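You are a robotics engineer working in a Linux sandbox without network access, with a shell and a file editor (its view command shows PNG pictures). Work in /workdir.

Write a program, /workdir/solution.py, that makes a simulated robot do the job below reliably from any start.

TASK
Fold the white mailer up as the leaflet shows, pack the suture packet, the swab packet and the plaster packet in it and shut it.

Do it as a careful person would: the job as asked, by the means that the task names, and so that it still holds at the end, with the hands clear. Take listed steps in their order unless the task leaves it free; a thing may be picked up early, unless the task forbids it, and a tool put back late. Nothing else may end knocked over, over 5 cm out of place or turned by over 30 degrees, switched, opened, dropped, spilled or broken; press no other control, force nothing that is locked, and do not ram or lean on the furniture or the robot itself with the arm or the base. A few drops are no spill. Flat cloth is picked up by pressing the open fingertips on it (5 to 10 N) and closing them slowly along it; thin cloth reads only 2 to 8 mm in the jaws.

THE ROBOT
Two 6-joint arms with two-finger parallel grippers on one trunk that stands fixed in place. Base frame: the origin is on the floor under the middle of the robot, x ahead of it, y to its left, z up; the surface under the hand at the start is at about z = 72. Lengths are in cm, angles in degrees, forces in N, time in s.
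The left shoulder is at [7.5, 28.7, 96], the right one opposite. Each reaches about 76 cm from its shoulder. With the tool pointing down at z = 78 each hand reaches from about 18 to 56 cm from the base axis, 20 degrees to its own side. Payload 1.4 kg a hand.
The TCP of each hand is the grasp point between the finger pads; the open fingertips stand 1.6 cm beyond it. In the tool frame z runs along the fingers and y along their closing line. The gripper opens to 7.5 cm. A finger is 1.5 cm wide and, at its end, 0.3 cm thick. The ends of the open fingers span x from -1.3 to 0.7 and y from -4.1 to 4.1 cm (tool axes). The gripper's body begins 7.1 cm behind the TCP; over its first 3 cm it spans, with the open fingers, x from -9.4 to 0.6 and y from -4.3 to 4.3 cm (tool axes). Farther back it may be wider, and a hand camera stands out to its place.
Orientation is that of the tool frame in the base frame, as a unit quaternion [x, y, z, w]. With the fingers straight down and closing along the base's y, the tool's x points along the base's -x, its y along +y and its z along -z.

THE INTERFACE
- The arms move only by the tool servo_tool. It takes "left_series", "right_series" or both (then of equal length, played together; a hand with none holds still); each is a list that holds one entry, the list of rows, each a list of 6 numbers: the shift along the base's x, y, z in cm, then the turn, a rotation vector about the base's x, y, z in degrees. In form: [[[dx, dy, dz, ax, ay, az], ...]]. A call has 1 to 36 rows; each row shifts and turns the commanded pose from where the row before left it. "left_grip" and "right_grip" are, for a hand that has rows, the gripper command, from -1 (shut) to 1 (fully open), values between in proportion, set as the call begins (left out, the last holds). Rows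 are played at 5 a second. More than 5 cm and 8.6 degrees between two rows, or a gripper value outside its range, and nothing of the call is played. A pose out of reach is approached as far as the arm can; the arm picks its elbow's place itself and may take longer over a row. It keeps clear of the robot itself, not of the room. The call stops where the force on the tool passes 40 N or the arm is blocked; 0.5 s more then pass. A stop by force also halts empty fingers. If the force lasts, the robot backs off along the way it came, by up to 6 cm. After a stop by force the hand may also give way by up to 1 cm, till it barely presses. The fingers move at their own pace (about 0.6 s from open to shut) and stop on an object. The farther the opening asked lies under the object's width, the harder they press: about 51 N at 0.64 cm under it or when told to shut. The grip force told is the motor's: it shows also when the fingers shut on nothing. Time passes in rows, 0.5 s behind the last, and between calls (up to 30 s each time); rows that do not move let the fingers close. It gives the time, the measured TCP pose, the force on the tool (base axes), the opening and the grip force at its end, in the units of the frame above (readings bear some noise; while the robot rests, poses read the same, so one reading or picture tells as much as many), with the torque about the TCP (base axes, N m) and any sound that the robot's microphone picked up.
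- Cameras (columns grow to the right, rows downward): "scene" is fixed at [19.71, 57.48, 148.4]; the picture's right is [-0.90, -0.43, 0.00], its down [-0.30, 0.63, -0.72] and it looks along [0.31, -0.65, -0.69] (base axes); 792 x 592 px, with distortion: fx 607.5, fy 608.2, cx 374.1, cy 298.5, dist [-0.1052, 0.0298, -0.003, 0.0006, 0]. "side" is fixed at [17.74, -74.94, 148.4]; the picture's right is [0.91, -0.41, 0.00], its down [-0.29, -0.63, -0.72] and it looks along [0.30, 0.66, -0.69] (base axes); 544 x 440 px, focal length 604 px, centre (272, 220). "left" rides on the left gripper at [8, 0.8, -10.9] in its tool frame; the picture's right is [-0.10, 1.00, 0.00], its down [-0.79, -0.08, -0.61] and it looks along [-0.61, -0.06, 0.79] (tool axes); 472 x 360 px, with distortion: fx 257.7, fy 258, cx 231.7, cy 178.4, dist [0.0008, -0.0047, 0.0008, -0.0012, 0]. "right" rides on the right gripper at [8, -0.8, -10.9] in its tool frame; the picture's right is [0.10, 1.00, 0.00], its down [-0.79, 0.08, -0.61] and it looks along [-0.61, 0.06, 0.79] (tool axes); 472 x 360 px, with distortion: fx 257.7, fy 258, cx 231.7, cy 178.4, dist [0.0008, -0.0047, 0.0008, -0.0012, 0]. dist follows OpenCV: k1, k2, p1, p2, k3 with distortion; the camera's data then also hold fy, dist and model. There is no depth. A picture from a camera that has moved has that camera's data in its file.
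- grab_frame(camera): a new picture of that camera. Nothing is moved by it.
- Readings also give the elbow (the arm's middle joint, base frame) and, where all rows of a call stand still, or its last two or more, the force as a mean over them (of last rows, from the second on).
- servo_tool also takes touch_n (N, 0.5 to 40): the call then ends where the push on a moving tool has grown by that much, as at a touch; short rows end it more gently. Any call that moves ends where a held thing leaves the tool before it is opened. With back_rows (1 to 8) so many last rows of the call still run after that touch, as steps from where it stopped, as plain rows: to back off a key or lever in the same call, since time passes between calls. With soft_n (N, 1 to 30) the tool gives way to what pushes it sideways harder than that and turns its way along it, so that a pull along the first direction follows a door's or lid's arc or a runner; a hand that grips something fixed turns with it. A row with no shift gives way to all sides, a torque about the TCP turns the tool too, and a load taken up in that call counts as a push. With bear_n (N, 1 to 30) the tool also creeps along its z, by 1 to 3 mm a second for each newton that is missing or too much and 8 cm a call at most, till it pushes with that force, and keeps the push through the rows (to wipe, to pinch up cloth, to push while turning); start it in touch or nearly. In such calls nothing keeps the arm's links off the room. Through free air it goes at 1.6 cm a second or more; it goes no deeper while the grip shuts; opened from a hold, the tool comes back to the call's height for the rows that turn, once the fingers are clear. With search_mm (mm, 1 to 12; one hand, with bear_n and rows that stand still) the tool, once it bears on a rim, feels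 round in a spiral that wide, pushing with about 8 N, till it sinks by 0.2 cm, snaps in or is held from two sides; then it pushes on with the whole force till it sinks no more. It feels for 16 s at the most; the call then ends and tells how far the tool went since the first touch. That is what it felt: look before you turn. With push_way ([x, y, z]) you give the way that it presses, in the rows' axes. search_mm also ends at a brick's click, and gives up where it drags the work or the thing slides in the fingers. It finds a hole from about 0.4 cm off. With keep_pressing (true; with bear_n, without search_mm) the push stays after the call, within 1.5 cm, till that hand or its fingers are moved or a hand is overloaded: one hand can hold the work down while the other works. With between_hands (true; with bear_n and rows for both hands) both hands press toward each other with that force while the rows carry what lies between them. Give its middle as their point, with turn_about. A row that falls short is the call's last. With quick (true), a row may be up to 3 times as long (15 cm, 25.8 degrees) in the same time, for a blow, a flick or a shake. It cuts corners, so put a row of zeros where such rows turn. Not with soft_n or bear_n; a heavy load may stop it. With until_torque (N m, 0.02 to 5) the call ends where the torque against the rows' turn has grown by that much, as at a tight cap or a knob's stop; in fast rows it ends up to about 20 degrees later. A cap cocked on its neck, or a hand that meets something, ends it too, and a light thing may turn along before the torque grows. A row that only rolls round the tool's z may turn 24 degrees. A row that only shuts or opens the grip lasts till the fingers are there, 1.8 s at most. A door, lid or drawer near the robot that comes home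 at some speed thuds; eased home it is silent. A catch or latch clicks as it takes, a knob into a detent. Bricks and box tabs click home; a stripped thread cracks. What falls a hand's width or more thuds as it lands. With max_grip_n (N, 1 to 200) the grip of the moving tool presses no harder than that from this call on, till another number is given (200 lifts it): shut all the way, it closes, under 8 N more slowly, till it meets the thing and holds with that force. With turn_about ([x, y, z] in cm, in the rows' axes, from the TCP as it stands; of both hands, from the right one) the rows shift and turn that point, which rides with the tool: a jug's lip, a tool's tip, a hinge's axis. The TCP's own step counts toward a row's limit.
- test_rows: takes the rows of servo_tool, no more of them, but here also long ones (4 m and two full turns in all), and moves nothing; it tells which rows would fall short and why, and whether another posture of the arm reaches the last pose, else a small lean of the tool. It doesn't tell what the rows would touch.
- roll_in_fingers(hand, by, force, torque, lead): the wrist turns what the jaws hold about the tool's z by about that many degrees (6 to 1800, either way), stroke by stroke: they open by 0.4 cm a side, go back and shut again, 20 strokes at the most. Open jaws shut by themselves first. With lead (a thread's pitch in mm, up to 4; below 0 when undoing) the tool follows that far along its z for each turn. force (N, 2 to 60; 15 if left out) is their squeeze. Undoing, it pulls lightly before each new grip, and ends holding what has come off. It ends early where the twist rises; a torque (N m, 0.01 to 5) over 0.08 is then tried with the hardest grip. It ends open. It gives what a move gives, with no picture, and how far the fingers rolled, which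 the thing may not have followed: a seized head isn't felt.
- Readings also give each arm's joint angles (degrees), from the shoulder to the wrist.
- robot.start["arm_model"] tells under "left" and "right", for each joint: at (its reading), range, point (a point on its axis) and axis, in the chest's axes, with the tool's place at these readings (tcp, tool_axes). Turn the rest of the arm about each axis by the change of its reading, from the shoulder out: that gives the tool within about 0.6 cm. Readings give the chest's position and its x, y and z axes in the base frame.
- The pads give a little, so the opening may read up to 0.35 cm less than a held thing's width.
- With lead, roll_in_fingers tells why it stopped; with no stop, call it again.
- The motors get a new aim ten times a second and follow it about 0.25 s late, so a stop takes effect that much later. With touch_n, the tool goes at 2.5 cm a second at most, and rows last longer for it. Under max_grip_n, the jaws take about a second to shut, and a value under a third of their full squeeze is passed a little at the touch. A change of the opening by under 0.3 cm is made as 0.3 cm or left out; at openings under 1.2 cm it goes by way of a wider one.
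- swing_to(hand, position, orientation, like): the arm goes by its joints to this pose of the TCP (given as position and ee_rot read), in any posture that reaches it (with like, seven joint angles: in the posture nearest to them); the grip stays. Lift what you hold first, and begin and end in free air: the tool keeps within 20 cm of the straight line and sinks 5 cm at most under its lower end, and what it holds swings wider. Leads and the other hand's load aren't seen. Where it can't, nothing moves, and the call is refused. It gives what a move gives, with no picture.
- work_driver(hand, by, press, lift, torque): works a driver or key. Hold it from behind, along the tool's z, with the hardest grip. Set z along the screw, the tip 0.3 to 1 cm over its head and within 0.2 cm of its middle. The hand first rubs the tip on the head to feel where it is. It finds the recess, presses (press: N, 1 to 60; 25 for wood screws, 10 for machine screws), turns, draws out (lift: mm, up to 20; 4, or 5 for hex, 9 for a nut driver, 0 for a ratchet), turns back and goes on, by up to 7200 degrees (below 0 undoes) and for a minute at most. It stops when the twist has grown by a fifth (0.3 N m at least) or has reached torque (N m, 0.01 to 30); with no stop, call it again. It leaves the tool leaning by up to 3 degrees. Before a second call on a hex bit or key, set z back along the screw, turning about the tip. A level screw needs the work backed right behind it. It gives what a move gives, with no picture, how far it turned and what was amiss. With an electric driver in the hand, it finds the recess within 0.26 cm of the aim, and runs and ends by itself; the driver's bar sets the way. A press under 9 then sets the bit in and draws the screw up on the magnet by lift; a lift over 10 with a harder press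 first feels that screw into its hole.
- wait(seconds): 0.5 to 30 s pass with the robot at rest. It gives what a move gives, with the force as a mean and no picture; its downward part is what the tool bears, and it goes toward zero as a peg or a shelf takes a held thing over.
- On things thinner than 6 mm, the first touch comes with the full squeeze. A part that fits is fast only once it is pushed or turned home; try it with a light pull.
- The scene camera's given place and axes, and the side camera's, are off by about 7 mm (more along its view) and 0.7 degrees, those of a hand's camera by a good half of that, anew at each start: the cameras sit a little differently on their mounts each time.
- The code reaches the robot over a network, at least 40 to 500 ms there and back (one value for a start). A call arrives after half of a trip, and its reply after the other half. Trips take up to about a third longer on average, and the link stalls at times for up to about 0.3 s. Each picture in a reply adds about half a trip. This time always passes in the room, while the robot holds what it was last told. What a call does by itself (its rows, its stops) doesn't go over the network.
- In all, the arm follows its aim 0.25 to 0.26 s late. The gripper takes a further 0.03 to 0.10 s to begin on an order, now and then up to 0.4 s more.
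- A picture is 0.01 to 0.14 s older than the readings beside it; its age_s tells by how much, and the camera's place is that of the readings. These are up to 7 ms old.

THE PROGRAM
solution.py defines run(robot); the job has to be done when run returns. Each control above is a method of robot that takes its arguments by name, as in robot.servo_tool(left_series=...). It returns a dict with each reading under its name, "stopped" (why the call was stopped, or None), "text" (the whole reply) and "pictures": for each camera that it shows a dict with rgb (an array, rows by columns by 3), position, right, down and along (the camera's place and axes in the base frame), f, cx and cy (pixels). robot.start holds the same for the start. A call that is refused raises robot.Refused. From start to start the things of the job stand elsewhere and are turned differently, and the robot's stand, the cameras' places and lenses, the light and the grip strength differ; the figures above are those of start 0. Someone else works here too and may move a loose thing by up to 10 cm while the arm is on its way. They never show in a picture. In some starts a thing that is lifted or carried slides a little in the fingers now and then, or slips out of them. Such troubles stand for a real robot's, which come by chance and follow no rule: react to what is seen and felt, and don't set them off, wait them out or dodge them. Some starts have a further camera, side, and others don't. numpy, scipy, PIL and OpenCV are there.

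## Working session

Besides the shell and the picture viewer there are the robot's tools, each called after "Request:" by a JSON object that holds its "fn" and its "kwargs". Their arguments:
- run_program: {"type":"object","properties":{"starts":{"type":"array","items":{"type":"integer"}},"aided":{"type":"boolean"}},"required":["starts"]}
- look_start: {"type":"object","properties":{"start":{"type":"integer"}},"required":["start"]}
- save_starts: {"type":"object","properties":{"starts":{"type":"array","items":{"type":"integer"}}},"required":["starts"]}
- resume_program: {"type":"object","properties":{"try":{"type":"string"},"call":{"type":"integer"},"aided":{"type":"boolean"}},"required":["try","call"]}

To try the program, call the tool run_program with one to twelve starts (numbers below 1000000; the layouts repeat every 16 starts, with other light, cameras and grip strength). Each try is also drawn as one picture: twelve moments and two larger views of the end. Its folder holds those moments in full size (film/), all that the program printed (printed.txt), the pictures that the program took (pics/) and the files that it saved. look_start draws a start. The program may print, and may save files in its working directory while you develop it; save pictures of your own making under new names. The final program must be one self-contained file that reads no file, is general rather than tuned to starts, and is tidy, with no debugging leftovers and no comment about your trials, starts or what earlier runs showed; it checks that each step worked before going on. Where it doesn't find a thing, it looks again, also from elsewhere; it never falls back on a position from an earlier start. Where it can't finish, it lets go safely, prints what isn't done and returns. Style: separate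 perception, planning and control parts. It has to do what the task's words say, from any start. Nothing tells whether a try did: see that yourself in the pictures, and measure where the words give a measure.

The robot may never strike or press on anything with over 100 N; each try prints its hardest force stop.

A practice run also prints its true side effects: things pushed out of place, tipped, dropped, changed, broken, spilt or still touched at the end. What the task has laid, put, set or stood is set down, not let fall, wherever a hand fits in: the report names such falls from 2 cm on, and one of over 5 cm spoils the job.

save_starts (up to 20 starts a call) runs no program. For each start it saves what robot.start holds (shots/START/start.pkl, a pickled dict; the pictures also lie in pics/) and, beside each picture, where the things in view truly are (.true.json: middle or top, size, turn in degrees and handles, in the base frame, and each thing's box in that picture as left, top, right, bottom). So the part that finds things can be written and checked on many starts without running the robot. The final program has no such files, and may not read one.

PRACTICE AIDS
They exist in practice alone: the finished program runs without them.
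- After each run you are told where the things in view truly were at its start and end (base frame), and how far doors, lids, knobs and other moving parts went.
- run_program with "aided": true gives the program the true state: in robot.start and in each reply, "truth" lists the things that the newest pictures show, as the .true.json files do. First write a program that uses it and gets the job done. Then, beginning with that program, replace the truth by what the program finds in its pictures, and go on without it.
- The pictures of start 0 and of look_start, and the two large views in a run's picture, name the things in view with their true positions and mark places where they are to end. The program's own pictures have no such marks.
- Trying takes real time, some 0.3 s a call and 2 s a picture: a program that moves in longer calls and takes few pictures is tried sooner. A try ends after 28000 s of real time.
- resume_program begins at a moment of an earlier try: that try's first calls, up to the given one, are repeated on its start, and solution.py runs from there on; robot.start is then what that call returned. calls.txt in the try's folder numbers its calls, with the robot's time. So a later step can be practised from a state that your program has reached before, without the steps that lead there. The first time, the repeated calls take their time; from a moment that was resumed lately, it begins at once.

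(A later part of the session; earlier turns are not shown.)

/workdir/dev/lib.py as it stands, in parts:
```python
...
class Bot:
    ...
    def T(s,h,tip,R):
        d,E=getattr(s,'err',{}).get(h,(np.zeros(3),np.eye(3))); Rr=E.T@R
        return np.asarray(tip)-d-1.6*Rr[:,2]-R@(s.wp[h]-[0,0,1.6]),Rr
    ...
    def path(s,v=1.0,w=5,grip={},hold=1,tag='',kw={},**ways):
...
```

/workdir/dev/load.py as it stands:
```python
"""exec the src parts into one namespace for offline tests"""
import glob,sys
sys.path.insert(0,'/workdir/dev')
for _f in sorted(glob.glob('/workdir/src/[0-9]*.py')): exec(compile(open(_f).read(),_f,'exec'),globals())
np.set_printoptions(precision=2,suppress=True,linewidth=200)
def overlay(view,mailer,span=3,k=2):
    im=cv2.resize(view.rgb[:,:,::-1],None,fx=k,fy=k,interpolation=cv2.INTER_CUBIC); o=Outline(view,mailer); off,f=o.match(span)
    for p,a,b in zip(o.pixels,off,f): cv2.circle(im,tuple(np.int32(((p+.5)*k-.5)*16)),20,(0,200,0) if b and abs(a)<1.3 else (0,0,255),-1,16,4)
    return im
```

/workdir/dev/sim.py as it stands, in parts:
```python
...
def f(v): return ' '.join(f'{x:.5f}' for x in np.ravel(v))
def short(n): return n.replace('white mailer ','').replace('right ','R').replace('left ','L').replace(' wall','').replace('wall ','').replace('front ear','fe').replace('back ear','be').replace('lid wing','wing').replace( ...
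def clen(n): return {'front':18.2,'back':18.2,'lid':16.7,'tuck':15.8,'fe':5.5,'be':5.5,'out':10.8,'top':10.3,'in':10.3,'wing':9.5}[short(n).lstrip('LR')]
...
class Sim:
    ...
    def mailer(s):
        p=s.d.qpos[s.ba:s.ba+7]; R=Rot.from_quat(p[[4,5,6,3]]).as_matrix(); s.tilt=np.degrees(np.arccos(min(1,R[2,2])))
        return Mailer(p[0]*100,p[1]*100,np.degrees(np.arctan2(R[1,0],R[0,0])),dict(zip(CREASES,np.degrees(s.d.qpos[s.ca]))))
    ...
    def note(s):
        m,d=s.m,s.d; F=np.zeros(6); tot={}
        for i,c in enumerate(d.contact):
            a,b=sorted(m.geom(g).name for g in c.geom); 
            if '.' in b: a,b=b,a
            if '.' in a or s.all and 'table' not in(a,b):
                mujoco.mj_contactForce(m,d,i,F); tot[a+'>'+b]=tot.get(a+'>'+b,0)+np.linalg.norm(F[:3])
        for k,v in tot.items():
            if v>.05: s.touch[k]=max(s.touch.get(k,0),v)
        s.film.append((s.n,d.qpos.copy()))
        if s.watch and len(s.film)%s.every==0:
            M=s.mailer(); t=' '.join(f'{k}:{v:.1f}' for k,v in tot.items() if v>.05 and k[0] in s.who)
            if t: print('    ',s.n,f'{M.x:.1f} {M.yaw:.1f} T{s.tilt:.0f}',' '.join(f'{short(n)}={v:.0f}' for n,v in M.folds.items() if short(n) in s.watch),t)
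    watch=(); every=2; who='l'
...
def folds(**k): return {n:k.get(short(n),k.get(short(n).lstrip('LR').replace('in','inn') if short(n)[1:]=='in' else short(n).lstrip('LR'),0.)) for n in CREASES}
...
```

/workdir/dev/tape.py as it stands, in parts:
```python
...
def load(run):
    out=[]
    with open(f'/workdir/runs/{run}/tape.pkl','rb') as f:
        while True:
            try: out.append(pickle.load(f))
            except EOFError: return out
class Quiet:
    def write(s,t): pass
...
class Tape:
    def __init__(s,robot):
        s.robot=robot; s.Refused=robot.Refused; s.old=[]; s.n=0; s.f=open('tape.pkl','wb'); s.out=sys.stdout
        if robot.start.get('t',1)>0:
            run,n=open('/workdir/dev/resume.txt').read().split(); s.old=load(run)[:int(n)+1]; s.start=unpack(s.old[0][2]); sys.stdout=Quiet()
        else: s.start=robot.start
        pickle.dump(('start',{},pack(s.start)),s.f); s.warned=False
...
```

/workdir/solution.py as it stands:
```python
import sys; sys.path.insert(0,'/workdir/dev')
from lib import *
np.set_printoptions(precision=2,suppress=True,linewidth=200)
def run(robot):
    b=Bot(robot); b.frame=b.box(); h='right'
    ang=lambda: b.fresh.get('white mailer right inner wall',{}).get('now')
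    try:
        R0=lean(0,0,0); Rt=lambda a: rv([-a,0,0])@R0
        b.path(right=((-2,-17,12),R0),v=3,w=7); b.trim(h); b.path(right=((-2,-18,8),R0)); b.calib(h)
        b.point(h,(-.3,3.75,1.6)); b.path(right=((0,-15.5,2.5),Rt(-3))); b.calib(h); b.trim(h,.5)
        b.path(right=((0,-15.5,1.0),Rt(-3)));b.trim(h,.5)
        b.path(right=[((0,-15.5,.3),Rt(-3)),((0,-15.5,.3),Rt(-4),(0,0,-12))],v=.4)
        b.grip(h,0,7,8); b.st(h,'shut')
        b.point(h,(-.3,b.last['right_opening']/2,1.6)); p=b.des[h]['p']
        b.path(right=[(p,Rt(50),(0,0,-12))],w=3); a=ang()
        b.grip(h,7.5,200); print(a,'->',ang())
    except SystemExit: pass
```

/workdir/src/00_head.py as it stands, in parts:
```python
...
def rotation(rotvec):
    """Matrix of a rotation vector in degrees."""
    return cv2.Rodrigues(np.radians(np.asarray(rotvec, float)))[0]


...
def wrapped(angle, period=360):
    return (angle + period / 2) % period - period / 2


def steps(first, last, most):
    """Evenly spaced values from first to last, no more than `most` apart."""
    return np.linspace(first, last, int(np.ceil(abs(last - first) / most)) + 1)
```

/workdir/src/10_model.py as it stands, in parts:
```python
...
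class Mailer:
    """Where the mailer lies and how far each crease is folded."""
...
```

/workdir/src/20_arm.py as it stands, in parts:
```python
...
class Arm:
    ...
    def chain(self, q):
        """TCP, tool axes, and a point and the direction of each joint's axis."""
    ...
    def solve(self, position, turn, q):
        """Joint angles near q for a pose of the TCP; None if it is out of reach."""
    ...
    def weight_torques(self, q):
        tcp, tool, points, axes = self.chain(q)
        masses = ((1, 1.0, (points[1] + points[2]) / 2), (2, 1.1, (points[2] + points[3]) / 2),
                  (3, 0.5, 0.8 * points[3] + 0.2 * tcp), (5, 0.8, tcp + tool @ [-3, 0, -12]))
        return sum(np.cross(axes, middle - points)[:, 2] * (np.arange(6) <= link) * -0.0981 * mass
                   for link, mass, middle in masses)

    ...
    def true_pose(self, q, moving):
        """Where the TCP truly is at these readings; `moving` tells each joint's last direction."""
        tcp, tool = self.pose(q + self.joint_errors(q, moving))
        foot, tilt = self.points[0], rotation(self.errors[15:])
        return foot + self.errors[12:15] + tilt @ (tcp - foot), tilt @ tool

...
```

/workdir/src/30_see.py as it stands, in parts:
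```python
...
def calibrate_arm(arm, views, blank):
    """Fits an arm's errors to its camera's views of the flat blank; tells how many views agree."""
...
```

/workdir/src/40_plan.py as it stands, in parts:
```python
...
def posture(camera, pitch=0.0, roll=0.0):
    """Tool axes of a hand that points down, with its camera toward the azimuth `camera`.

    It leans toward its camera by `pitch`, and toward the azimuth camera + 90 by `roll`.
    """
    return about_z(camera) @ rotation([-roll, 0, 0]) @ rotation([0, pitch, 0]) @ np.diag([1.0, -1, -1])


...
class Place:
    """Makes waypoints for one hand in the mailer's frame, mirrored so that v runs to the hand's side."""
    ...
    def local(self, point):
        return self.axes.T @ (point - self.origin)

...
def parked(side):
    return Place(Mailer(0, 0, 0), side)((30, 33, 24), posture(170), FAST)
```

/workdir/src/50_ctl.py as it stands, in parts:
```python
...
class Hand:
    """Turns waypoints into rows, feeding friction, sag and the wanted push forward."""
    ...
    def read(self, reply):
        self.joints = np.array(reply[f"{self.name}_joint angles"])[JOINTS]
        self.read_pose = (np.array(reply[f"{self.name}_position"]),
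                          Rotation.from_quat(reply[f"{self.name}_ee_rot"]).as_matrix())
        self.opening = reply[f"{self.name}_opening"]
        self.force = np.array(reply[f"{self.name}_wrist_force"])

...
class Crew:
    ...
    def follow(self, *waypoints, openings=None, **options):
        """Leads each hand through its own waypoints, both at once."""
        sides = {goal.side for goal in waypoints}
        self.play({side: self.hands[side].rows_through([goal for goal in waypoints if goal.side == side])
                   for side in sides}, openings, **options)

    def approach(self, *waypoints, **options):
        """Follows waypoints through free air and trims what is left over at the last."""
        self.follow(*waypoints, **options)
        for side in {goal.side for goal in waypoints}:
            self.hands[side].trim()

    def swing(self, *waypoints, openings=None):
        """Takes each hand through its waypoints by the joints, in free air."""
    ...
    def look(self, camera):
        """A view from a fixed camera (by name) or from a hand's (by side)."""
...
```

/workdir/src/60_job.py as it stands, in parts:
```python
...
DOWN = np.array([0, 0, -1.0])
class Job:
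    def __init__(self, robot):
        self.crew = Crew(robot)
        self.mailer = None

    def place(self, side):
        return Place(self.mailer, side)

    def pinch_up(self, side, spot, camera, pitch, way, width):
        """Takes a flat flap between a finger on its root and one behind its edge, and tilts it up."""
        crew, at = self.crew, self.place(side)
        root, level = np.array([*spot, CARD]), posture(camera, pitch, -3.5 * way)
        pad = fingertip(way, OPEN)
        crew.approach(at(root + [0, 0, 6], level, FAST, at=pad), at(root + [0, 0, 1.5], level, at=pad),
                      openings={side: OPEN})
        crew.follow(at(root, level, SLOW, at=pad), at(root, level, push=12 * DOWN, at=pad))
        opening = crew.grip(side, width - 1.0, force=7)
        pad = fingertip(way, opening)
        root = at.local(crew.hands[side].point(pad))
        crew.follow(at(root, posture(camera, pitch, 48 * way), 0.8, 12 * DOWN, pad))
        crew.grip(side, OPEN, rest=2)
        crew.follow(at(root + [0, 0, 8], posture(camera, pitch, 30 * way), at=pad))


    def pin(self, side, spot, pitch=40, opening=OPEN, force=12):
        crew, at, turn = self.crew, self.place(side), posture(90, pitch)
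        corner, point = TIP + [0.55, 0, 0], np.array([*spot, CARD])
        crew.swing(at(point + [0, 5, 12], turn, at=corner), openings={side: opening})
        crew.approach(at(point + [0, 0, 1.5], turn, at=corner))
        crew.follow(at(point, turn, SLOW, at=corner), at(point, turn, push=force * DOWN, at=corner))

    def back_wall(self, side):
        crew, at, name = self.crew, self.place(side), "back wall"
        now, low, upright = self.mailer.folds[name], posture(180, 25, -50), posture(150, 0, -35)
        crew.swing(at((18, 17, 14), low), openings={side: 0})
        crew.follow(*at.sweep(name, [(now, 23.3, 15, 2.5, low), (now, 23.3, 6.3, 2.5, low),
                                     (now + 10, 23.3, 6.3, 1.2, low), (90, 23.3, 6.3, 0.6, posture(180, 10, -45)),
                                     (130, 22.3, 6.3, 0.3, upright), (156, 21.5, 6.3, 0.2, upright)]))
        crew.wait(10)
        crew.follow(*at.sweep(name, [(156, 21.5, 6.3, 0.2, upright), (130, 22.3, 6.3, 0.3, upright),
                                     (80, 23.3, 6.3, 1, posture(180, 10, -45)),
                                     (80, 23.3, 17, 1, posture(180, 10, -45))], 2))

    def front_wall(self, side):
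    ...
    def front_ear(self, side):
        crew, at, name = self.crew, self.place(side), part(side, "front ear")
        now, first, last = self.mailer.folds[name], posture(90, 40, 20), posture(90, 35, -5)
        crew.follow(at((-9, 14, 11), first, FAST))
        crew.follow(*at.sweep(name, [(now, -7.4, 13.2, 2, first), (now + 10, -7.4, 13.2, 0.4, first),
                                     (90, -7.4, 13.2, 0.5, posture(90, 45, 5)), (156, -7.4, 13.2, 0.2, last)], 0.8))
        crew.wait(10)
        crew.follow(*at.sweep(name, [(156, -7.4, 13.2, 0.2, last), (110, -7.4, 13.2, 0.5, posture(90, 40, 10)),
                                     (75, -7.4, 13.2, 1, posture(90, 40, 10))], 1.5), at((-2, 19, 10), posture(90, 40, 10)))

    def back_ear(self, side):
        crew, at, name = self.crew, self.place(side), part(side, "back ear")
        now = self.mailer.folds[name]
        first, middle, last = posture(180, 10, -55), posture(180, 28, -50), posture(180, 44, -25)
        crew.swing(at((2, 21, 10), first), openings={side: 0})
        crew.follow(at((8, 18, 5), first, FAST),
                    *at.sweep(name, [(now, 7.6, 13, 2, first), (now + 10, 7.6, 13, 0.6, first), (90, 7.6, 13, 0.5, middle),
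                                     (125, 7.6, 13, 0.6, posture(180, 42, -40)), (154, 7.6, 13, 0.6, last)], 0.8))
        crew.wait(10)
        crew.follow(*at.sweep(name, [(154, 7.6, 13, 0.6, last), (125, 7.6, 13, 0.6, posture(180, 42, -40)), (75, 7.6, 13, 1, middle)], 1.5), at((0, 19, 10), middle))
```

```bash
cd /workdir && python3 - <<'E'
p='src/60_job.py'; s=open(p).read()
i=s.index('    def pin(self'); j=s.index('    def back_wall')
s=s[:i]+'''    def pin(self, side, spot, turn, opening=OPEN, force=12):
        """Holds the card down with both fingertips."""
        crew, at = self.crew, self.place(side)
        corner, point = TIP + [0.55 * (turn[2, 0] < -0.1), 0, 0], np.array([*spot, CARD])
        crew.swing(at(point + [0, 2, 12], turn, at=corner), openings={side: opening})
        crew.approach(at(point + [0, 0, 1.5], turn, at=corner))
        crew.follow(at(point, turn, SLOW, at=corner), at(point, turn, push=force * DOWN, at=corner))
        self.pins[side] = point, turn, corner, force

    def unpin(self, side):
        point, turn, corner, _ = self.pins.pop(side)
        at = self.place(side)
        point = at.local(self.crew.hands[side].point(corner))
        self.crew.follow(at(point, turn, at=corner), at(point + [0, 0, 2], turn, SLOW, at=corner),
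                         at(point + [0, 3, 12], turn, FAST, at=corner))

    def drag(self, side, goal):
        """Slides the mailer to a goal (x, y, yaw) with the hand that pins it."""
        point, turn, corner, force = self.pins[side]
        start = np.array([self.mailer.x, self.mailer.y, self.mailer.yaw])
        way, poses = [], start + np.outer(steps(0, 1, 0.1), goal - start)
        for before, after in zip(poses, poses[1:]):
            first, at = (Place(Mailer(*pose), side) for pose in (before, after))
            step = point - at.local(first(point, turn).point)
            way.append(at(point, turn, 0.8, 8 * DOWN + 3 * step / (np.linalg.norm(step) + 0.05), corner))
        self.crew.follow(*way, at(point, turn, push=force * DOWN, at=corner))
        self.mailer = replace(self.mailer, x=goal[0], y=goal[1], yaw=goal[2])

    def calibrate(self, side):
        crew, views = self.crew, []
        at = Place(Mailer(np.clip(self.mailer.x, 37, 44), np.clip(self.mailer.y, -9, 9), 0), side)
        for point, turn in (((0, 14, 10), posture(180, 10)), ((0, 12, 10), posture(180, 10, 35)),
                            ((-6, 8, 10), posture(90, 25, -30)), ((-4, 8, 10), posture(150, 25, -25)),
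                            ((10, 13, 11), posture(180, 10, -50)), ((6, 10, 10), posture(90, 30, 35)),
                            ((0, 16, 10), posture(90, 35))):
            crew.swing(at(point, turn), openings={side: OPEN})
            views.append(crew.look(side))
        crew.swing(parked(side))
        return calibrate_arm(crew.hands[side].arm, views, self.mailer)

'''+s[j:]
s=s.replace("        self.mailer = None\n","        self.mailer, self.pins = None, {}\n")
s=s.replace("-3.5 * way","-3 * way").replace("force=7)","force=6)").replace("push=12 * DOWN, at=pad","push=13 * DOWN, at=pad")
open(p,'w').write(s)
E
cat > dev/hooks.py <<'E'

# ---------------------------------------------------------------- development hooks
import sys; sys.path.insert(0,'/workdir/dev')
from tape import Tape
import inspect
np.set_printoptions(precision=1,suppress=True,linewidth=200)
def short(n): return n.replace('white mailer ','').replace('right ','R').replace('left ','L').replace(' wall','').replace('wall ','').replace('front ear','fe').replace('back ear','be').replace('lid wing','wing').replace(' flap','').replace('outer','out').replace('inner','in')
class Spy(Tape):
    def __init__(s,robot):
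        super().__init__(robot); s.log=open('log.txt','w'); s.truth={}; s.shown={}; s.job=None; s.note(s.start)
    def note(s,r):
        for t in r.get('truth') or []: s.truth[t['name']]=t
    def true_mailer(s):
        m=s.truth['white mailer']; f=dict(s.job.mailer.folds) if s.job.mailer else dict.fromkeys(CREASES,0.)
        f.update({n:s.truth['white mailer '+n]['now'] for n in CREASES if 'white mailer '+n in s.truth})
        return Mailer(*m['centre'][:2],wrapped(m['yaw']+90),f)
    def say(s,*a): print(*a,file=s.log,flush=True)
    def __getattr__(s,name):
        inner=Tape.__getattr__(s,name)
        def call(**a):
            r=inner(**a); s.note(r); who=[f.function for f in inspect.stack(0)[1:7] if f.function not in('play','take','<listcomp>','run')][:2]; txt=''
            if 'white mailer' in s.truth:
                m=s.true_mailer(); ch={n:v for n,v in m.folds.items() if abs(v-s.shown.get(n,0))>2}; s.shown.update(ch); tilt=s.truth['white mailer']['tilt']
                txt=f"box {m.x:.1f} {m.y:.1f} {m.yaw:.0f}{' T%d'%tilt if tilt>1 else ''} | "+' '.join(f'{short(n)}={v:.0f}' for n,v in ch.items())
                for side,h in s.job.crew.hands.items():
                    if h.name+'_series' in a:
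                        h.read(r); tcp,turn=h.arm.true_pose(h.planned,0); P=Place(m,side)
                        txt+=f" | {h.name[0]} {P.local(h.point())} e{P.axes.T@(h.point()-tcp-turn@TIP)} F{np.round(P.axes.T@-h.force).astype(int)} op{h.opening:.1f}"
            s.say(f"{s.n} t{r.get('t',0):.0f} {'<'.join(who)}",txt,*[f'{k}:{v}' for k,v in r.items() if v and ('sound' in k or k=='stopped' or 'reach' in k)]); return r
        return call
def dev_job(robot):
    spy=Spy(robot); job=spy.job=Job(spy); return spy,job
E
cat > build.py <<'E'
"""python3 build.py [experiment.py]: solution.py from src/ (with the dev hooks and an experiment if given)."""
import glob,sys
s=''.join(open(f).read().rstrip('\n')+'\n\n\n' for f in sorted(glob.glob('/workdir/src/[0-9]*.py'))).rstrip('\n')+'\n'
if len(sys.argv)>1: s+=open('/workdir/dev/hooks.py').read()+'\n'+open(sys.argv[1]).read()
open('/workdir/solution.py','w').write(s)
E
cat > dev/e1.py <<'E'
def run(robot):
    spy,job=dev_job(robot); crew=job.crew
    def locate(side=None):
        if side:
            at=job.place(side)
            for p,t in(((0,21,15),posture(90,15)),((-4,20,16),posture(135,10))): crew.swing(at(p,t),openings={side:OPEN}); crew.look(side)
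        job.mailer=spy.true_mailer()
    try:
        locate(); crew.swing(parked(1),parked(-1))
        for side in(1,-1): spy.say('cal',job.calibrate(side),crew.hands[side].arm.errors)
        job.pin(1,(0,0),posture(180)); job.drag(1,np.array([37,0,0.])); job.unpin(1); locate(1)
        crew.swing(job.place(1)((-8,8,12),posture(90,25))); job.pinch_up(1,(-4.6,4),90,25,-1,7.1); locate(1)
        job.pin(-1,(0,18.5),posture(90,38)); locate()
        crew.swing(job.place(1)((8,13,10),posture(90,30))); job.pinch_up(1,(4.3,10.8),90,30,1,7.1); locate(1)
        job.back_wall(1); locate(1)
        job.drag(-1,np.array([42,0,0.])); locate()
        job.front_wall(1); locate(1); job.front_ear(1); locate(); job.back_ear(1); locate(1)
        job.unpin(-1); job.pin(1,(0,18.5),posture(90,38)); locate(-1)
        crew.swing(job.place(-1)((-6,17,13),posture(90,40,20)),openings={-1:0}); job.front_ear(-1); locate(); job.back_ear(-1); locate(-1)
    except Trouble as e: print('TROUBLE',e)
E
python3 build.py dev/e1.py && python3 -c "import solution"
```

```text
(no output)
```

Request:
{"fn": "run_program", "kwargs": {"starts": [3], "aided": true}}

```text
start 3: the program ran to its end; ended at 226 s after 78 calls; force stops 0; side effects: kit box right inner is still touched; picture: runs/021_start3/film.png
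truly, at the start (base frame, cm): white mailer middle [35.3, 5.6, 72.1], turned -92.0 degrees; suture packet middle [37.5, 37.2, 72.8], turned 17.0 degrees; white mailer inside top [35.7, 5.6, 72.3], turned -92.0 degrees; swab packet middle [58.9, 28.5, 72.8], turned -123.0 degrees; plaster packet middle [42.7, -40.2, 72.8], turned -45.0 degrees; suture hank middle [33.8, 58.1, 75.7], turned -90.0 degrees; suture hank middle [33.8, 55.1, 75.7], turned -90.0 degrees; suture hank middle [33.8, 61.1, 75.7], turned -90.0 degrees; suture hank middle [33.8, 52.1, 75.7], turned -90.0 degrees; suture hank middle [33.8, 49.1, 75.7], turned -90.0 degrees; suture hank middle [33.8, 46.1, 75.7], turned -90.0 degrees; hank block middle [33.8, 53.5, 73.4], turned -90.0 degrees; white mailer right front ear middle [26.6, -5.5, 72.1], turned to -0.0 degrees (shut 90.0, open 0.0); domed lid middle [48.3, 55.0, 75.5], turned -90.0 degrees; white mailer right outer wall middle [34.9, -6.9, 72.1], turned to -0.0 degrees (shut 90.0, open 0.0); white mailer right wall top middle [34.8, -10.4, 72.1], turned to 0.0 degrees (shut 90.0, open 0.0)
truly, at the end (base frame, cm): white mailer middle [39.3, 0.8, 72.2], turned -82.0 degrees; suture packet middle [37.5, 37.2, 72.8], turned 17.0 degrees; white mailer inside top [39.7, 0.9, 72.3], turned -82.0 degrees; swab packet middle [58.9, 28.5, 72.8], turned -123.0 degrees; plaster packet middle [42.7, -40.2, 72.8], turned -45.0 degrees; white mailer right inner wall middle [41.9, -18.4, 72.1], turned to 0.1 degrees (shut 90.0, open 0.0); white mailer right wall top middle [41.4, -15.0, 72.1], turned to -0.1 degrees (shut 90.0, open 0.0); white mailer right outer wall middle [41.0, -11.6, 72.2], turned to -0.0 degrees (shut 90.0, open 0.0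); white mailer left front ear middle [29.5, 11.0, 72.3], turned to 0.0 degrees (shut 90.0, open 0.0); white mailer front wall middle [30.9, -0.3, 72.3], turned to 2.0 degrees (shut 90.0, open 0.0); white mailer right front ear middle [32.5, -11.6, 72.3], turned to 0.0 degrees (shut 90.0, open 0.0); white mailer right back ear middle [49.1, -9.3, 72.2], turned to 0.0 degrees (shut 90.0, open 0.0); white mailer left outer wall middle [37.7, 13.2, 72.2], turned to -0.0 degrees (shut 90.0, open 0.0); white mailer left wall top middle [37.2, 16.7, 72.2], turned to 0.2 degrees (shut 90.0, open 0.0); white mailer left inner wall middle [36.7, 20.1, 72.2], turned to 0.0 degrees (shut 90.0, open 0.0); white mailer right lid wing middle [57.5, -7.4, 72.2], turned to 0.0 degrees (shut 90.0, open 0.0)
truly, parts that move: white mailer right front ear turns from 90 (shut) to 0 (open) degrees: -0 at the start, -0 to -0 on the way, 0 at the end; white mailer right outer wall turns from 90 (shut) to 0 (open) degrees: -0 at the start, -0 to -0 on the way, -0 at the end; white mailer right wall top turns from 90 (shut) to 0 (open) degrees: 0 at the start, -0.2 to 0 on the way, -0.1 at the end; white mailer left inner wall turns from 90 (shut) to 0 (open) degrees: 0 at the start, 0 to 0 on the way, 0 at the end; white mailer left wall top turns from 90 (shut) to 0 (open) degrees: 0 at the start, 0 to 0.2 on the way, 0.2 at the end; white mailer left front ear turns from 90 (shut) to 0 (open) degrees: -0 at the start, -0 to -0 on the way, 0 at the end; white mailer left outer wall turns from 90 (shut) to 0 (open) degrees: -0 at the start, -0 to -0 on the way, -0 at the end; white mailer right inner wall turns from 90 (shut) to 0 (open) degrees: 0 at the start, 0 to 0.3 on the way, 0.1 at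 the end
TROUBLE a hand fell short of its pose
```

```bash
cd /workdir && grep -v "look<" runs/021_start3/log.txt | cut -c1-200
```

```text
1 t4 swing<<module> box 35.3 5.6 -2 |  | l [-6.5 27.2 24.1] e[-0.3 -0.   0.1] F[-2 -2 -1] op7.5 | r [-4.  38.9 24.1] e[-0.1  0.2  0.1] F[-4  1 -1] op7.5
2 t6 swing<calibrate box 35.3 5.6 -2 |  | l [ 1.2 14.1  9.8] e[ 0.  -0.  -0.2] F[-1 -1 -1] op7.5
4 t9 swing<calibrate box 35.3 5.6 -2 |  | l [ 1.3 11.9 10. ] e[ 0.1 -0.   0.1] F[ 3 -4 -1] op7.5
6 t14 swing<calibrate box 35.3 5.6 -2 |  | l [-4.9  8.  10. ] e[-0.3  0.1 -0. ] F[-4  2  2] op7.5
8 t17 swing<calibrate box 35.3 5.6 -2 |  | l [-2.6  7.9 10.1] e[ 0.1 -0.1  0.1] F[-3  1  0] op7.5
10 t20 swing<calibrate box 35.3 5.6 -2 |  | l [11.4 13.6 10.9] e[ 0.1  0.2 -0. ] F[4 2 0] op7.5
12 t26 swing<calibrate box 35.3 5.6 -2 |  | l [ 7.3 10.3  9.9] e[ 0.1  0.1 -0.1] F[-3  0  1] op7.5
14 t30 swing<calibrate box 35.3 5.6 -2 |  | l [ 1.2 16.   9.9] e[-0.  -0.1 -0.1] F[3 1 0] op7.5
16 t36 swing<calibrate box 35.3 5.6 -2 |  | l [-6.2 27.1 24.1] e[ 0.  -0.1  0.1] F[0 0 1] op7.5
cal 7 [ 0.   0.4 -0.2  0.4 -1.4 -3.8 -0.4  0.5 -0.3  0.2  0.2 -0.1  0.   0.  -0.7 -0.1 -1.4 -0. ]
17 t43 swing<calibrate box 35.3 5.6 -2 |  | r [ 1.9 13.8  9.9] e[-0.3 -0.2 -0. ] F[ 3 -3 -1] op7.5
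19 t46 swing<calibrate box 35.3 5.6 -2 |  | r [ 2.1 11.8 10. ] e[-0.  -0.1  0.1] F[ 4 -6  0] op7.5
21 t53 swing<calibrate box 35.3 5.6 -2 |  | r [-3.9  8.4  9.7] e[ 0.1  0.1 -0.3] F[-3  2  0] op7.5
23 t56 swing<calibrate box 35.3 5.6 -2 |  | r [-2.   8.1 10.1] e[0.1 0.  0. ] F[-3  3  1] op7.5
25 t59 swing<calibrate box 35.3 5.6 -2 |  | r [12.3 12.8 11. ] e[0.2 0.2 0.1] F[ 6  0 -1] op7.5
27 t65 swing<calibrate box 35.3 5.6 -2 |  | r [7.8 9.7 9.8] e[-0.1  0.  -0.2] F[-3  1  2] op7.5
29 t69 swing<calibrate box 35.3 5.6 -2 |  | r [ 2.4 15.9 10. ] e[ 0. -0.  0.] F[0 2 4] op7.5
31 t74 swing<calibrate box 35.3 5.6 -2 |  | r [-4.  38.6 24.1] e[-0.1 -0.1  0.1] F[0 1 2] op7.5
cal 7 [-0.2  0.5  0.  -2.8 -0.8  2.3 -0.1  0.3 -0.3 -0.3  0.4 -0.  -1.4 -0.3 -0.2  0.4 -1.1 -0.2]
32 t82 swing<pin box 35.3 5.6 -2 |  | l [ 0.   1.9 12.1] e[ 0.  -0.2 -0.1] F[ 4 -3  0] op7.5
33 t85 follow<approach box 35.3 5.6 -2 |  | l [0.  0.2 1.8] e[ 0.   0.2 -0. ] F[ 1 -2 -2] op7.5
34 t88 follow<pin box 35.3 5.6 -2 |  | l [0.1 0.2 0.1] e[ 0.1  0.2 -0.2] F[  0  -3 -16] op7.5
35 t91 follow<drag box 36.0 1.5 0 |  | l [ 0.2 -0.4  0.2] e[-0.8  1.1 -0.1] F[  0  -5 -15] op7.5
36 t95 follow<unpin box 36.0 1.5 0 |  | l [ 0.3  2.4 12.3] e[ 0.1 -0.3  0.1] F[0 1 2] op7.5
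37 t99 swing<locate box 36.0 1.5 0 |  | l [ 1.1 19.4 15. ] e[ 0.2 -0.1 -0. ] F[-4  2  0] op7.5
39 t102 swing<locate box 36.0 1.5 0 |  | l [-2.9 18.5 16. ] e[ 0.1  0.  -0.1] F[-4  0  0] op7.5
41 t105 swing<<module> box 36.0 1.5 0 |  | l [-8.   8.1 11.9] e[ 0.   0.  -0.1] F[-3  2  0] op7.5
42 t108 follow<approach box 36.0 1.5 0 |  | l [-8.5  4.3  1.5] e[-0.2  0.3 -0.1] F[-1  0 -2] op7.5
43 t110 follow<pinch_up box 36.0 1.5 0 |  | l [-8.6  4.2  0. ] e[-0.2  0.2 -0.1] F[  4  -3 -28] op7.5
44 t117 grip<pinch_up box 36.0 1.4 0 |  | l [-8.5  4.4 -0. ] e[-0.1  0.3 -0.1] F[  4  -4 -27] op7.2
45 t121 follow<pinch_up box 35.9 1.4 0 |  | l [-6.4  4.2  2.8] e[ 0.8 -0.2 -0.1] F[  0  -1 -11] op6.0
46 t122 grip<pinch_up box 35.9 1.4 0 |  | l [-6.8  4.2  3.2] e[ 0.3 -0.2  0.4] F[ -2  -1 -12] op7.4
47 t125 follow<pinch_up box 35.4 1.6 0 |  | l [-7.3  4.  10. ] e[ 0.1 -0.2  0. ] F[-4  0  1] op7.5
48 t128 swing<locate box 35.4 1.6 0 |  | l [ 0.6 20.5 15.3] e[ 0.1 -0.3  0.3] F[-3  1 -1] op7.5
50 t131 swing<locate box 35.4 1.6 0 |  | l [-3.3 19.8 16. ] e[ 0.1 -0.1  0. ] F[-3  0 -1] op7.5
52 t136 swing<pin box 35.4 1.6 0 |  | r [-0.  20.2 12.4] e[ 0.   0.  -0.2] F[ 0  0 -2] op7.5
53 t139 follow<approach box 35.4 1.6 0 |  | r [-0.3 18.1  2.1] e[-0.3  0.1 -0. ] F[ 0 -1 -2] op7.5
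54 t142 follow<pin box 35.5 1.6 0 |  | r [-0.7 18.3  0.7] e[-0.6  0.2  0.1] F[  4  -5 -24] op7.5
55 t144 swing<<module> box 35.5 1.6 0 |  | l [ 7.9 13.   9.9] e[-0.1 -0.  -0. ] F[ 4  0 -1] op7.5
56 t147 follow<approach box 35.5 1.6 0 |  | l [ 8.  10.7  1.6] e[-0.  -0.1  0. ] F[ 0  0 -2] op7.5
57 t149 follow<pinch_up box 35.5 1.6 0 |  | l [ 8.  10.9  0.3] e[-0.1  0.1  0.2] F[  4  -2 -22] op7.4
58 t152 grip<pinch_up box 35.7 1.7 0 |  | l [ 8.2 10.8  0.3] e[0.4 0.1 0.2] F[  1  -4 -21] op6.2
59 t156 follow<pinch_up box 35.7 1.7 0 |  | l [ 6.3 10.8  2.3] e[-0.9  0.  -0.4] F[  5  -3 -17] op5.9
60 t157 grip<pinch_up box 35.7 1.7 0 |  | l [ 6.8 10.9  2.9] e[-0.4  0.1  0.2] F[  5  -3 -19] op7.4
61 t160 follow<pinch_up box 35.5 1.7 1 |  | l [ 8.5 10.4 10.2] e[ 0.3 -0.2  0.2] F[1 1 3] op7.5
62 t164 swing<locate box 35.5 1.7 1 |  | l [ 0.4 20.9 14.9] e[-0.1  0.  -0.1] F[-1  1  0] op7.5
64 t166 swing<locate box 35.5 1.7 1 |  | l [-3.5 20.  16. ] e[0.1 0.  0. ] F[-3  0 -1] op7.5
66 t170 swing<back_wall box 35.5 1.7 1 |  | l [17.9 17.1 13.8] e[-0.1  0.1  0. ] F[ 4  2 -1] op0.0
67 t179 follow<back_wall box 35.6 1.7 0 |  | l [22.6  6.6  4.1] e[32.   0.4 -2.9] F[-1  0  2] op0.0
68 t187 follow<back_wall box 35.6 1.7 0 |  | l [-1.2  6.1 16.3] e[ 8.1 -0.   9.2] F[3 0 1] op0.0
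69 t191 follow<back_wall box 35.6 1.7 0 |  | l [-9.4  6.1  6.9] e[-0.  -0.1 -0.1] F[ 0  0 -1] op0.0
70 t202 wait<back_wall box 35.6 1.7 0 | 
71 t208 follow<back_wall box 35.6 1.8 0 |  | l [ 9.2 17.  17.5] e[-0.1 -0.1 -0.1] F[4 3 1] op0.0
72 t213 swing<locate box 35.6 1.8 0 |  | l [-0.5 20.7 15. ] e[-0.  -0.1 -0.1] F[-3  0  1] op7.5
74 t216 swing<locate box 35.6 1.8 0 |  | l [-4.2 19.8 16. ] e[ 0.3 -0.  -0. ] F[-4  0 -1] op7.5
76 t220 follow<drag box 39.3 0.8 8 |  | r [-0.3 18.3  0.7] e[-0.4 -0.8  0.1] F[  5   1 -15] op7.5
77 t223 swing<front_wall box 39.3 0.8 8 |  | l [-11.9  16.   12.1] e[ 0.1 -0.1  0.1] F[-3  1  0] op0.0
78 t226 follow<front_wall box 39.3 0.8 8 |  | l [-13.5   6.1   0.1] e[-12.4   1.1  -2.4] F[  4  -4 -13] op0.0 left hand out of reach, approached as far as the arm can:row 11 (row 11: the arm would mee
```

```bash
cd /workdir && ls runs/021_start3/film runs/021_start3/pics | tr '\n' ' '; grep "reach" runs/021_start3/log.txt | cut -c150-; cat runs/015_start10/solution.py | head -40; cat runs/020_start7/printed.txt
```

```text
runs/021_start3/film: 00_0s.png 01_14s.png 02_36s.png 03_53s.png 04_74s.png 05_88s.png 06_108s.png 07_125s.png 08_156s.png 09_179s.png 10_213s.png 11_226s.png  runs/021_start3/pics: 000_left.json 000_left.png 000_right.json 000_right.png 000_scene.json 000_scene.png 000_side.json 000_side.png 004_left.json 004_left.png 006_left.json 006_left.png 009_left.json 009_left.png 011_left.json 011_left.png 014_left.json 014_left.png 017_left.json 017_left.png 019_left.json 019_left.png 024_right.json 024_right.png 026_right.json 026_right.png 029_right.json 029_right.png 031_right.json 031_right.png 034_right.json 034_right.png 037_right.json 037_right.png 039_right.json 039_right.png 051_left.json 051_left.png 054_left.json 054_left.png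 066_left.json 066_left.png 068_left.json 068_left.png 083_left.json 083_left.png 086_left.json 086_left.png 098_left.json 098_left.png 100_left.json 100_left.png ar as the arm can:row 11 (row 11: the arm would meet the robot's body; short by 0.8 cm and 3.0 degrees)
import sys; sys.path.insert(0,'/workdir/dev')
from lib import *
np.set_printoptions(precision=2,suppress=True,linewidth=200)
def run(robot):
    b=Bot(robot); b.frame=(np.array([39.2,-7,72.]),0.6); h='right'
    try:
        R0=lean(0,0,0); Rt=lambda a: rv([-a,0,0])@R0
        b.path(right=((-2,-17,12),R0),v=3,w=7); b.trim(h); b.path(right=((-2,-18,8),R0)); b.calib(h)
        b.point(h,(-.3,3.75,1.6)); b.path(right=((0,-15.5,2.5),Rt(-3))); b.calib(h); b.trim(h,.5)
        b.path(right=((0,-15.5,1.0),Rt(-3))); b.st(h,'above');b.trim(h,.5)
        b.path(right=[((0,-15.5,.3),Rt(-3)),((0,-15.5,.3),Rt(-4),(0,0,-14))],v=.4); b.st(h,'down'); b.snap(h)
        b.grip(h,0,8,8); b.st(h,'shut'); b.snap(h)
        b.point(h,(-.3,b.last['right_opening']/2,1.6)); p=b.des[h]['p']
        for a in(2,6,10,15,20,30,40,50):
            b.path(right=[(p,Rt(a),(0,0,-14))],w=3); b.st(h,f'tilt{a}')
            if a in(20,50): b.snap(h)
        b.grip(h,7.5,200); b.st(h,'open')
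        b.path(right=[(p+[0,0,8],Rt(50))],w=3); b.st(h,'up'); b.wait(10); b.st(h,'wait'); b.snap(h)
    except SystemExit: pass
calib right 147 [-0.25  0.01  0.29] [-1.41  0.07 -1.4 ]
calib right 113 [-0.25  0.08  0.15] [-1.76  0.22 -1.59]
#8 shut r tip=[ -0.15 -16.26   0.42] F=[0.8, -1.2, 21.9] op=5.55/7.9  box [38.1, -6.8, 72.2] -109.0 t0 
52.5 -> 22.7
```

```bash
cd /workdir && cat > tmp/t2.py <<'E'
import sys; sys.path.insert(0,'/workdir/dev')
from load import *
import tape
T=tape.load('021_start3'); st=T[0][2]
H={s:Hand(st,s) for s in(1,-1)}; cmd={s:H[s].read_pose for s in H}; D=[]
for n,(name,a,r) in enumerate(T[:78]):
    if name!='servo_tool': continue
    for s,h in H.items():
        if h.name+'_series' in a:
            for row in np.array(a[h.name+'_series'][0]): cmd[s]=cmd[s][0]+row[:3],rotation(row[3:])@cmd[s][1]
            h.read(r); qc=h.arm.solve(*cmd[s],h.joints); tcp,tool,P,A=h.arm.chain(h.joints)
            tau=-(np.cross(A,tcp-P)@h.force/100+A@np.array(r[h.name+'_ft_torque'])); dq=qc-h.joints; g=h.arm.weight_torques(h.joints); D.append((dq,tau,g))
            if n in(33,34,42,43,44,45,53,54,56,57,58,59): print(n,'dq',dq,'tau',tau,'F',-h.force,'T',r[h.name+'_ft_torque'])
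dq,tau,g=(np.array(x) for x in zip(*D))
for j in range(6):
    X=np.c_[np.radians(dq[:,j]),g[:,j],np.ones(len(dq))]; c=np.linalg.lstsq(X,tau[:,j],rcond=None)[0]; print(j,c,np.std(X@c-tau[:,j]).round(2))
E
python3 tmp/t2.py
```

```text
33 dq [ 0.48  1.02  0.7  -0.88 -0.2   0.6 ] tau [ 0.15  0.19 -0.54 -0.59 -0.09  0.13] F [ 1.3 -1.8 -1.8] T [0.03, 0.0, -0.05]
34 dq [ 0.63  4.84  2.29 -1.69  0.9   0.49] tau [ 0.82  5.78  2.27 -0.72  0.44  0.12] F [ -0.   -2.8 -16.4] T [-0.49, 0.01, 0.01]
42 dq [ 0.56  0.83  0.56 -0.9   0.5   0.79] tau [ 0.27  0.57  0.44  0.13 -0.11  0.07] F [-0.9 -0.5 -1.8] T [0.0, 0.03, -0.04]
43 dq [ 0.26  5.15  1.86  3.28 -0.36  1.72] tau [-0.25  7.7   3.13  0.88 -0.21  0.24] F [  4.3  -3.3 -27.9] T [0.01, -1.05, 0.06]
44 dq [ 0.26  5.05  1.86  3.48 -0.66  1.72] tau [-0.12  6.96  2.32  0.39 -0.06  0.19] F [  4.3  -4.4 -26.8] T [-0.01, -0.66, -0.05]
45 dq [ 0.5   3.86  0.97 -3.12  2.66 -1.63] tau [ 0.34  3.66  1.03 -1.29  0.59 -0.27] F [ -0.5  -0.8 -11.3] T [0.03, -0.29, 0.03]
53 dq [ 0.5   1.11  0.21 -0.72 -0.02  0.47] tau [ 0.32  0.62  0.34  0.   -0.09  0.02] F [-0.3  1.1 -2.2] T [-0.06, 0.03, 0.04]
54 dq [ 0.52  4.92  1.21 -0.88  3.04  0.34] tau [ 1.09  6.73  2.18 -0.02  0.75  0.14] F [  4.1   4.7 -23.9] T [0.02, -0.95, -0.23]
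56 dq [ 0.26  1.12  0.56 -0.52 -0.94  0.75] tau [ 0.22  0.89  0.56  0.08 -0.07  0.02] F [-0.5 -0.4 -2.2] T [0.08, 0.0, -0.01]
57 dq [ 0.28  5.82  2.35 -1.93  2.11 -0.47] tau [ 0.27  7.92  3.06 -0.19  0.57 -0.03] F [  4.   -2.1 -21.5] T [0.01, -0.72, 0.14]
58 dq [ 0.58  5.62  2.45 -1.03  2.41 -0.37] tau [ 1.22  7.53  3.2  -0.32  0.37 -0.11] F [  1.1  -3.8 -20.9] T [0.03, 0.05, -0.03]
59 dq [0.21 3.39 0.87 9.75 1.54 0.51] tau [0.   4.73 0.68 2.03 0.03 0.16] F [  4.9  -2.6 -17.1] T [-0.11, 0.46, -0.11]
0 [52.73  0.   -0.08] 0.44
1 [63.48 -0.35  2.8 ] 1.11
2 [66.65  0.12 -0.25] 0.52
3 [7.99 0.47 0.01] 0.69
4 [ 7.93  1.28 -0.06] 0.21
5 [4.35 0.68 0.05] 0.09
```

```bash
cd /workdir && cat > tmp/t2.py <<'E'
import sys; sys.path.insert(0,'/workdir/dev')
from load import *
import tape,glob,os
ST=pickle=__import__('pickle').load(open('shots/10/start.pkl','rb'))
ALL=[]
for p in sorted(glob.glob('runs/*/tape.pkl')):
    run=p.split('/')[1]; T=tape.load(run); st=T[0][2]
    if 'arm_model' not in st: continue
    H={s:Hand(st,s) for s in(1,-1)}; cmd={s:H[s].read_pose for s in H}; D=[]
    for n,(name,a,r) in enumerate(T):
        if name!='servo_tool': continue
        if r['stopped'] or any('reach' in k for k in r): break
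        for s,h in H.items():
            if h.name+'_series' in a:
                for row in np.array(a[h.name+'_series'][0]): cmd[s]=cmd[s][0]+row[:3],rotation(row[3:])@cmd[s][1]
                h.read(r); qc=h.arm.solve(*cmd[s],h.joints)
                if qc is None: continue
                tcp,tool,P,A=h.arm.chain(h.joints)
                tau=-(np.cross(A,tcp-P)@h.force/100+A@np.array(r[h.name+'_ft_torque'])); D.append((qc-h.joints,tau,h.arm.weight_torques(h.joints)))
    if len(D)>3:
        dq,tau,g=(np.array(x) for x in zip(*D)); ALL+=D
        print(run,len(D),'K',np.array([np.linalg.lstsq(np.c_[np.radians(dq[:,j]),np.ones(len(dq))],tau[:,j],rcond=None)[0][0] for j in range(6)]).round(0),'maxdq',np.abs(dq).max(0).round(0))
dq,tau,g=(np.array(x) for x in zip(*ALL))
for j in range(6):
    X=np.c_[np.radians(dq[:,j]),np.clip(dq[:,j]/FRICTION_LAG[j],-1,1),g[:,j],np.ones(len(dq))]; c=np.linalg.lstsq(X,tau[:,j],rcond=None)[0]; print(j,c,np.std(X@c-tau[:,j]).round(2))
E
python3 tmp/t2.py
```

```text
012_start10 20 K [67. 61. 71. 12.  8.  7.] maxdq [1. 6. 3. 3. 4. 1.]
013_start10 18 K [75. 69. 62. 14. 10.  7.] maxdq [1. 7. 3. 4. 4. 1.]
014_start10 23 K [47. 60. 67.  8.  7.  8.] maxdq [1. 7. 3. 6. 4. 2.]
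015_start10 16 K [48. 68. 72. 16. 10.  8.] maxdq [1. 6. 2. 7. 6. 2.]
016_start10 16 K [48. 68. 72. 16. 10.  8.] maxdq [1. 6. 2. 7. 6. 2.]
017_start10 32 K [62. 65. 78. 14. 11.  9.] maxdq [2. 6. 2. 9. 6. 2.]
018_start10 43 K [66. 69. 75. 12. 11.  9.] maxdq [ 2.  6.  3. 10.  6.  2.]
019_start10 67 K [ 18. -13.  66. -26.   1.   3.] maxdq [1. 2. 2. 2. 1. 2.]
019_start26 67 K [ 20. -14.  61. -17.  -0.   3.] maxdq [1. 2. 2. 2. 1. 2.]
019_start3 67 K [ 24. -13.  68. -25.  -0.   3.] maxdq [1. 2. 2. 2. 1. 2.]
019_start9 67 K [ 19. -12.  70. -26.  -0.   3.] maxdq [1. 2. 2. 2. 1. 2.]
020_start0 8 K [76. 88. 75.  9. 11.  8.] maxdq [ 2.  7.  3. 11. 17.  5.]
020_start26 8 K [91. 95. 73. 15. 14.  9.] maxdq [1. 4. 2. 5. 4. 3.]
020_start42 8 K [83. 83. 75. 15. 13.  9.] maxdq [1. 5. 2. 7. 6. 2.]
020_start7 8 K [63. 75. 64. 17. 13.  9.] maxdq [1. 4. 2. 8. 3. 2.]
020_start8 8 K [19. 82. 65.  8. 13. 10.] maxdq [1. 5. 2. 2. 9. 3.]
021_start3 55 K [53. 56. 65. 10.  7.  5.] maxdq [ 1.  6.  2. 11.  5.  2.]
0 [65.57 -0.22  0.    0.01] 0.37
1 [95.83 -2.09 -0.1   0.55] 0.6
2 [65.8   0.08 -0.03  0.27] 0.54
3 [15.9  -0.49  0.34 -0.36] 0.7
4 [11.51 -0.11  0.54  0.03] 0.18
5 [ 6.64 -0.01  0.55  0.02] 0.11
```

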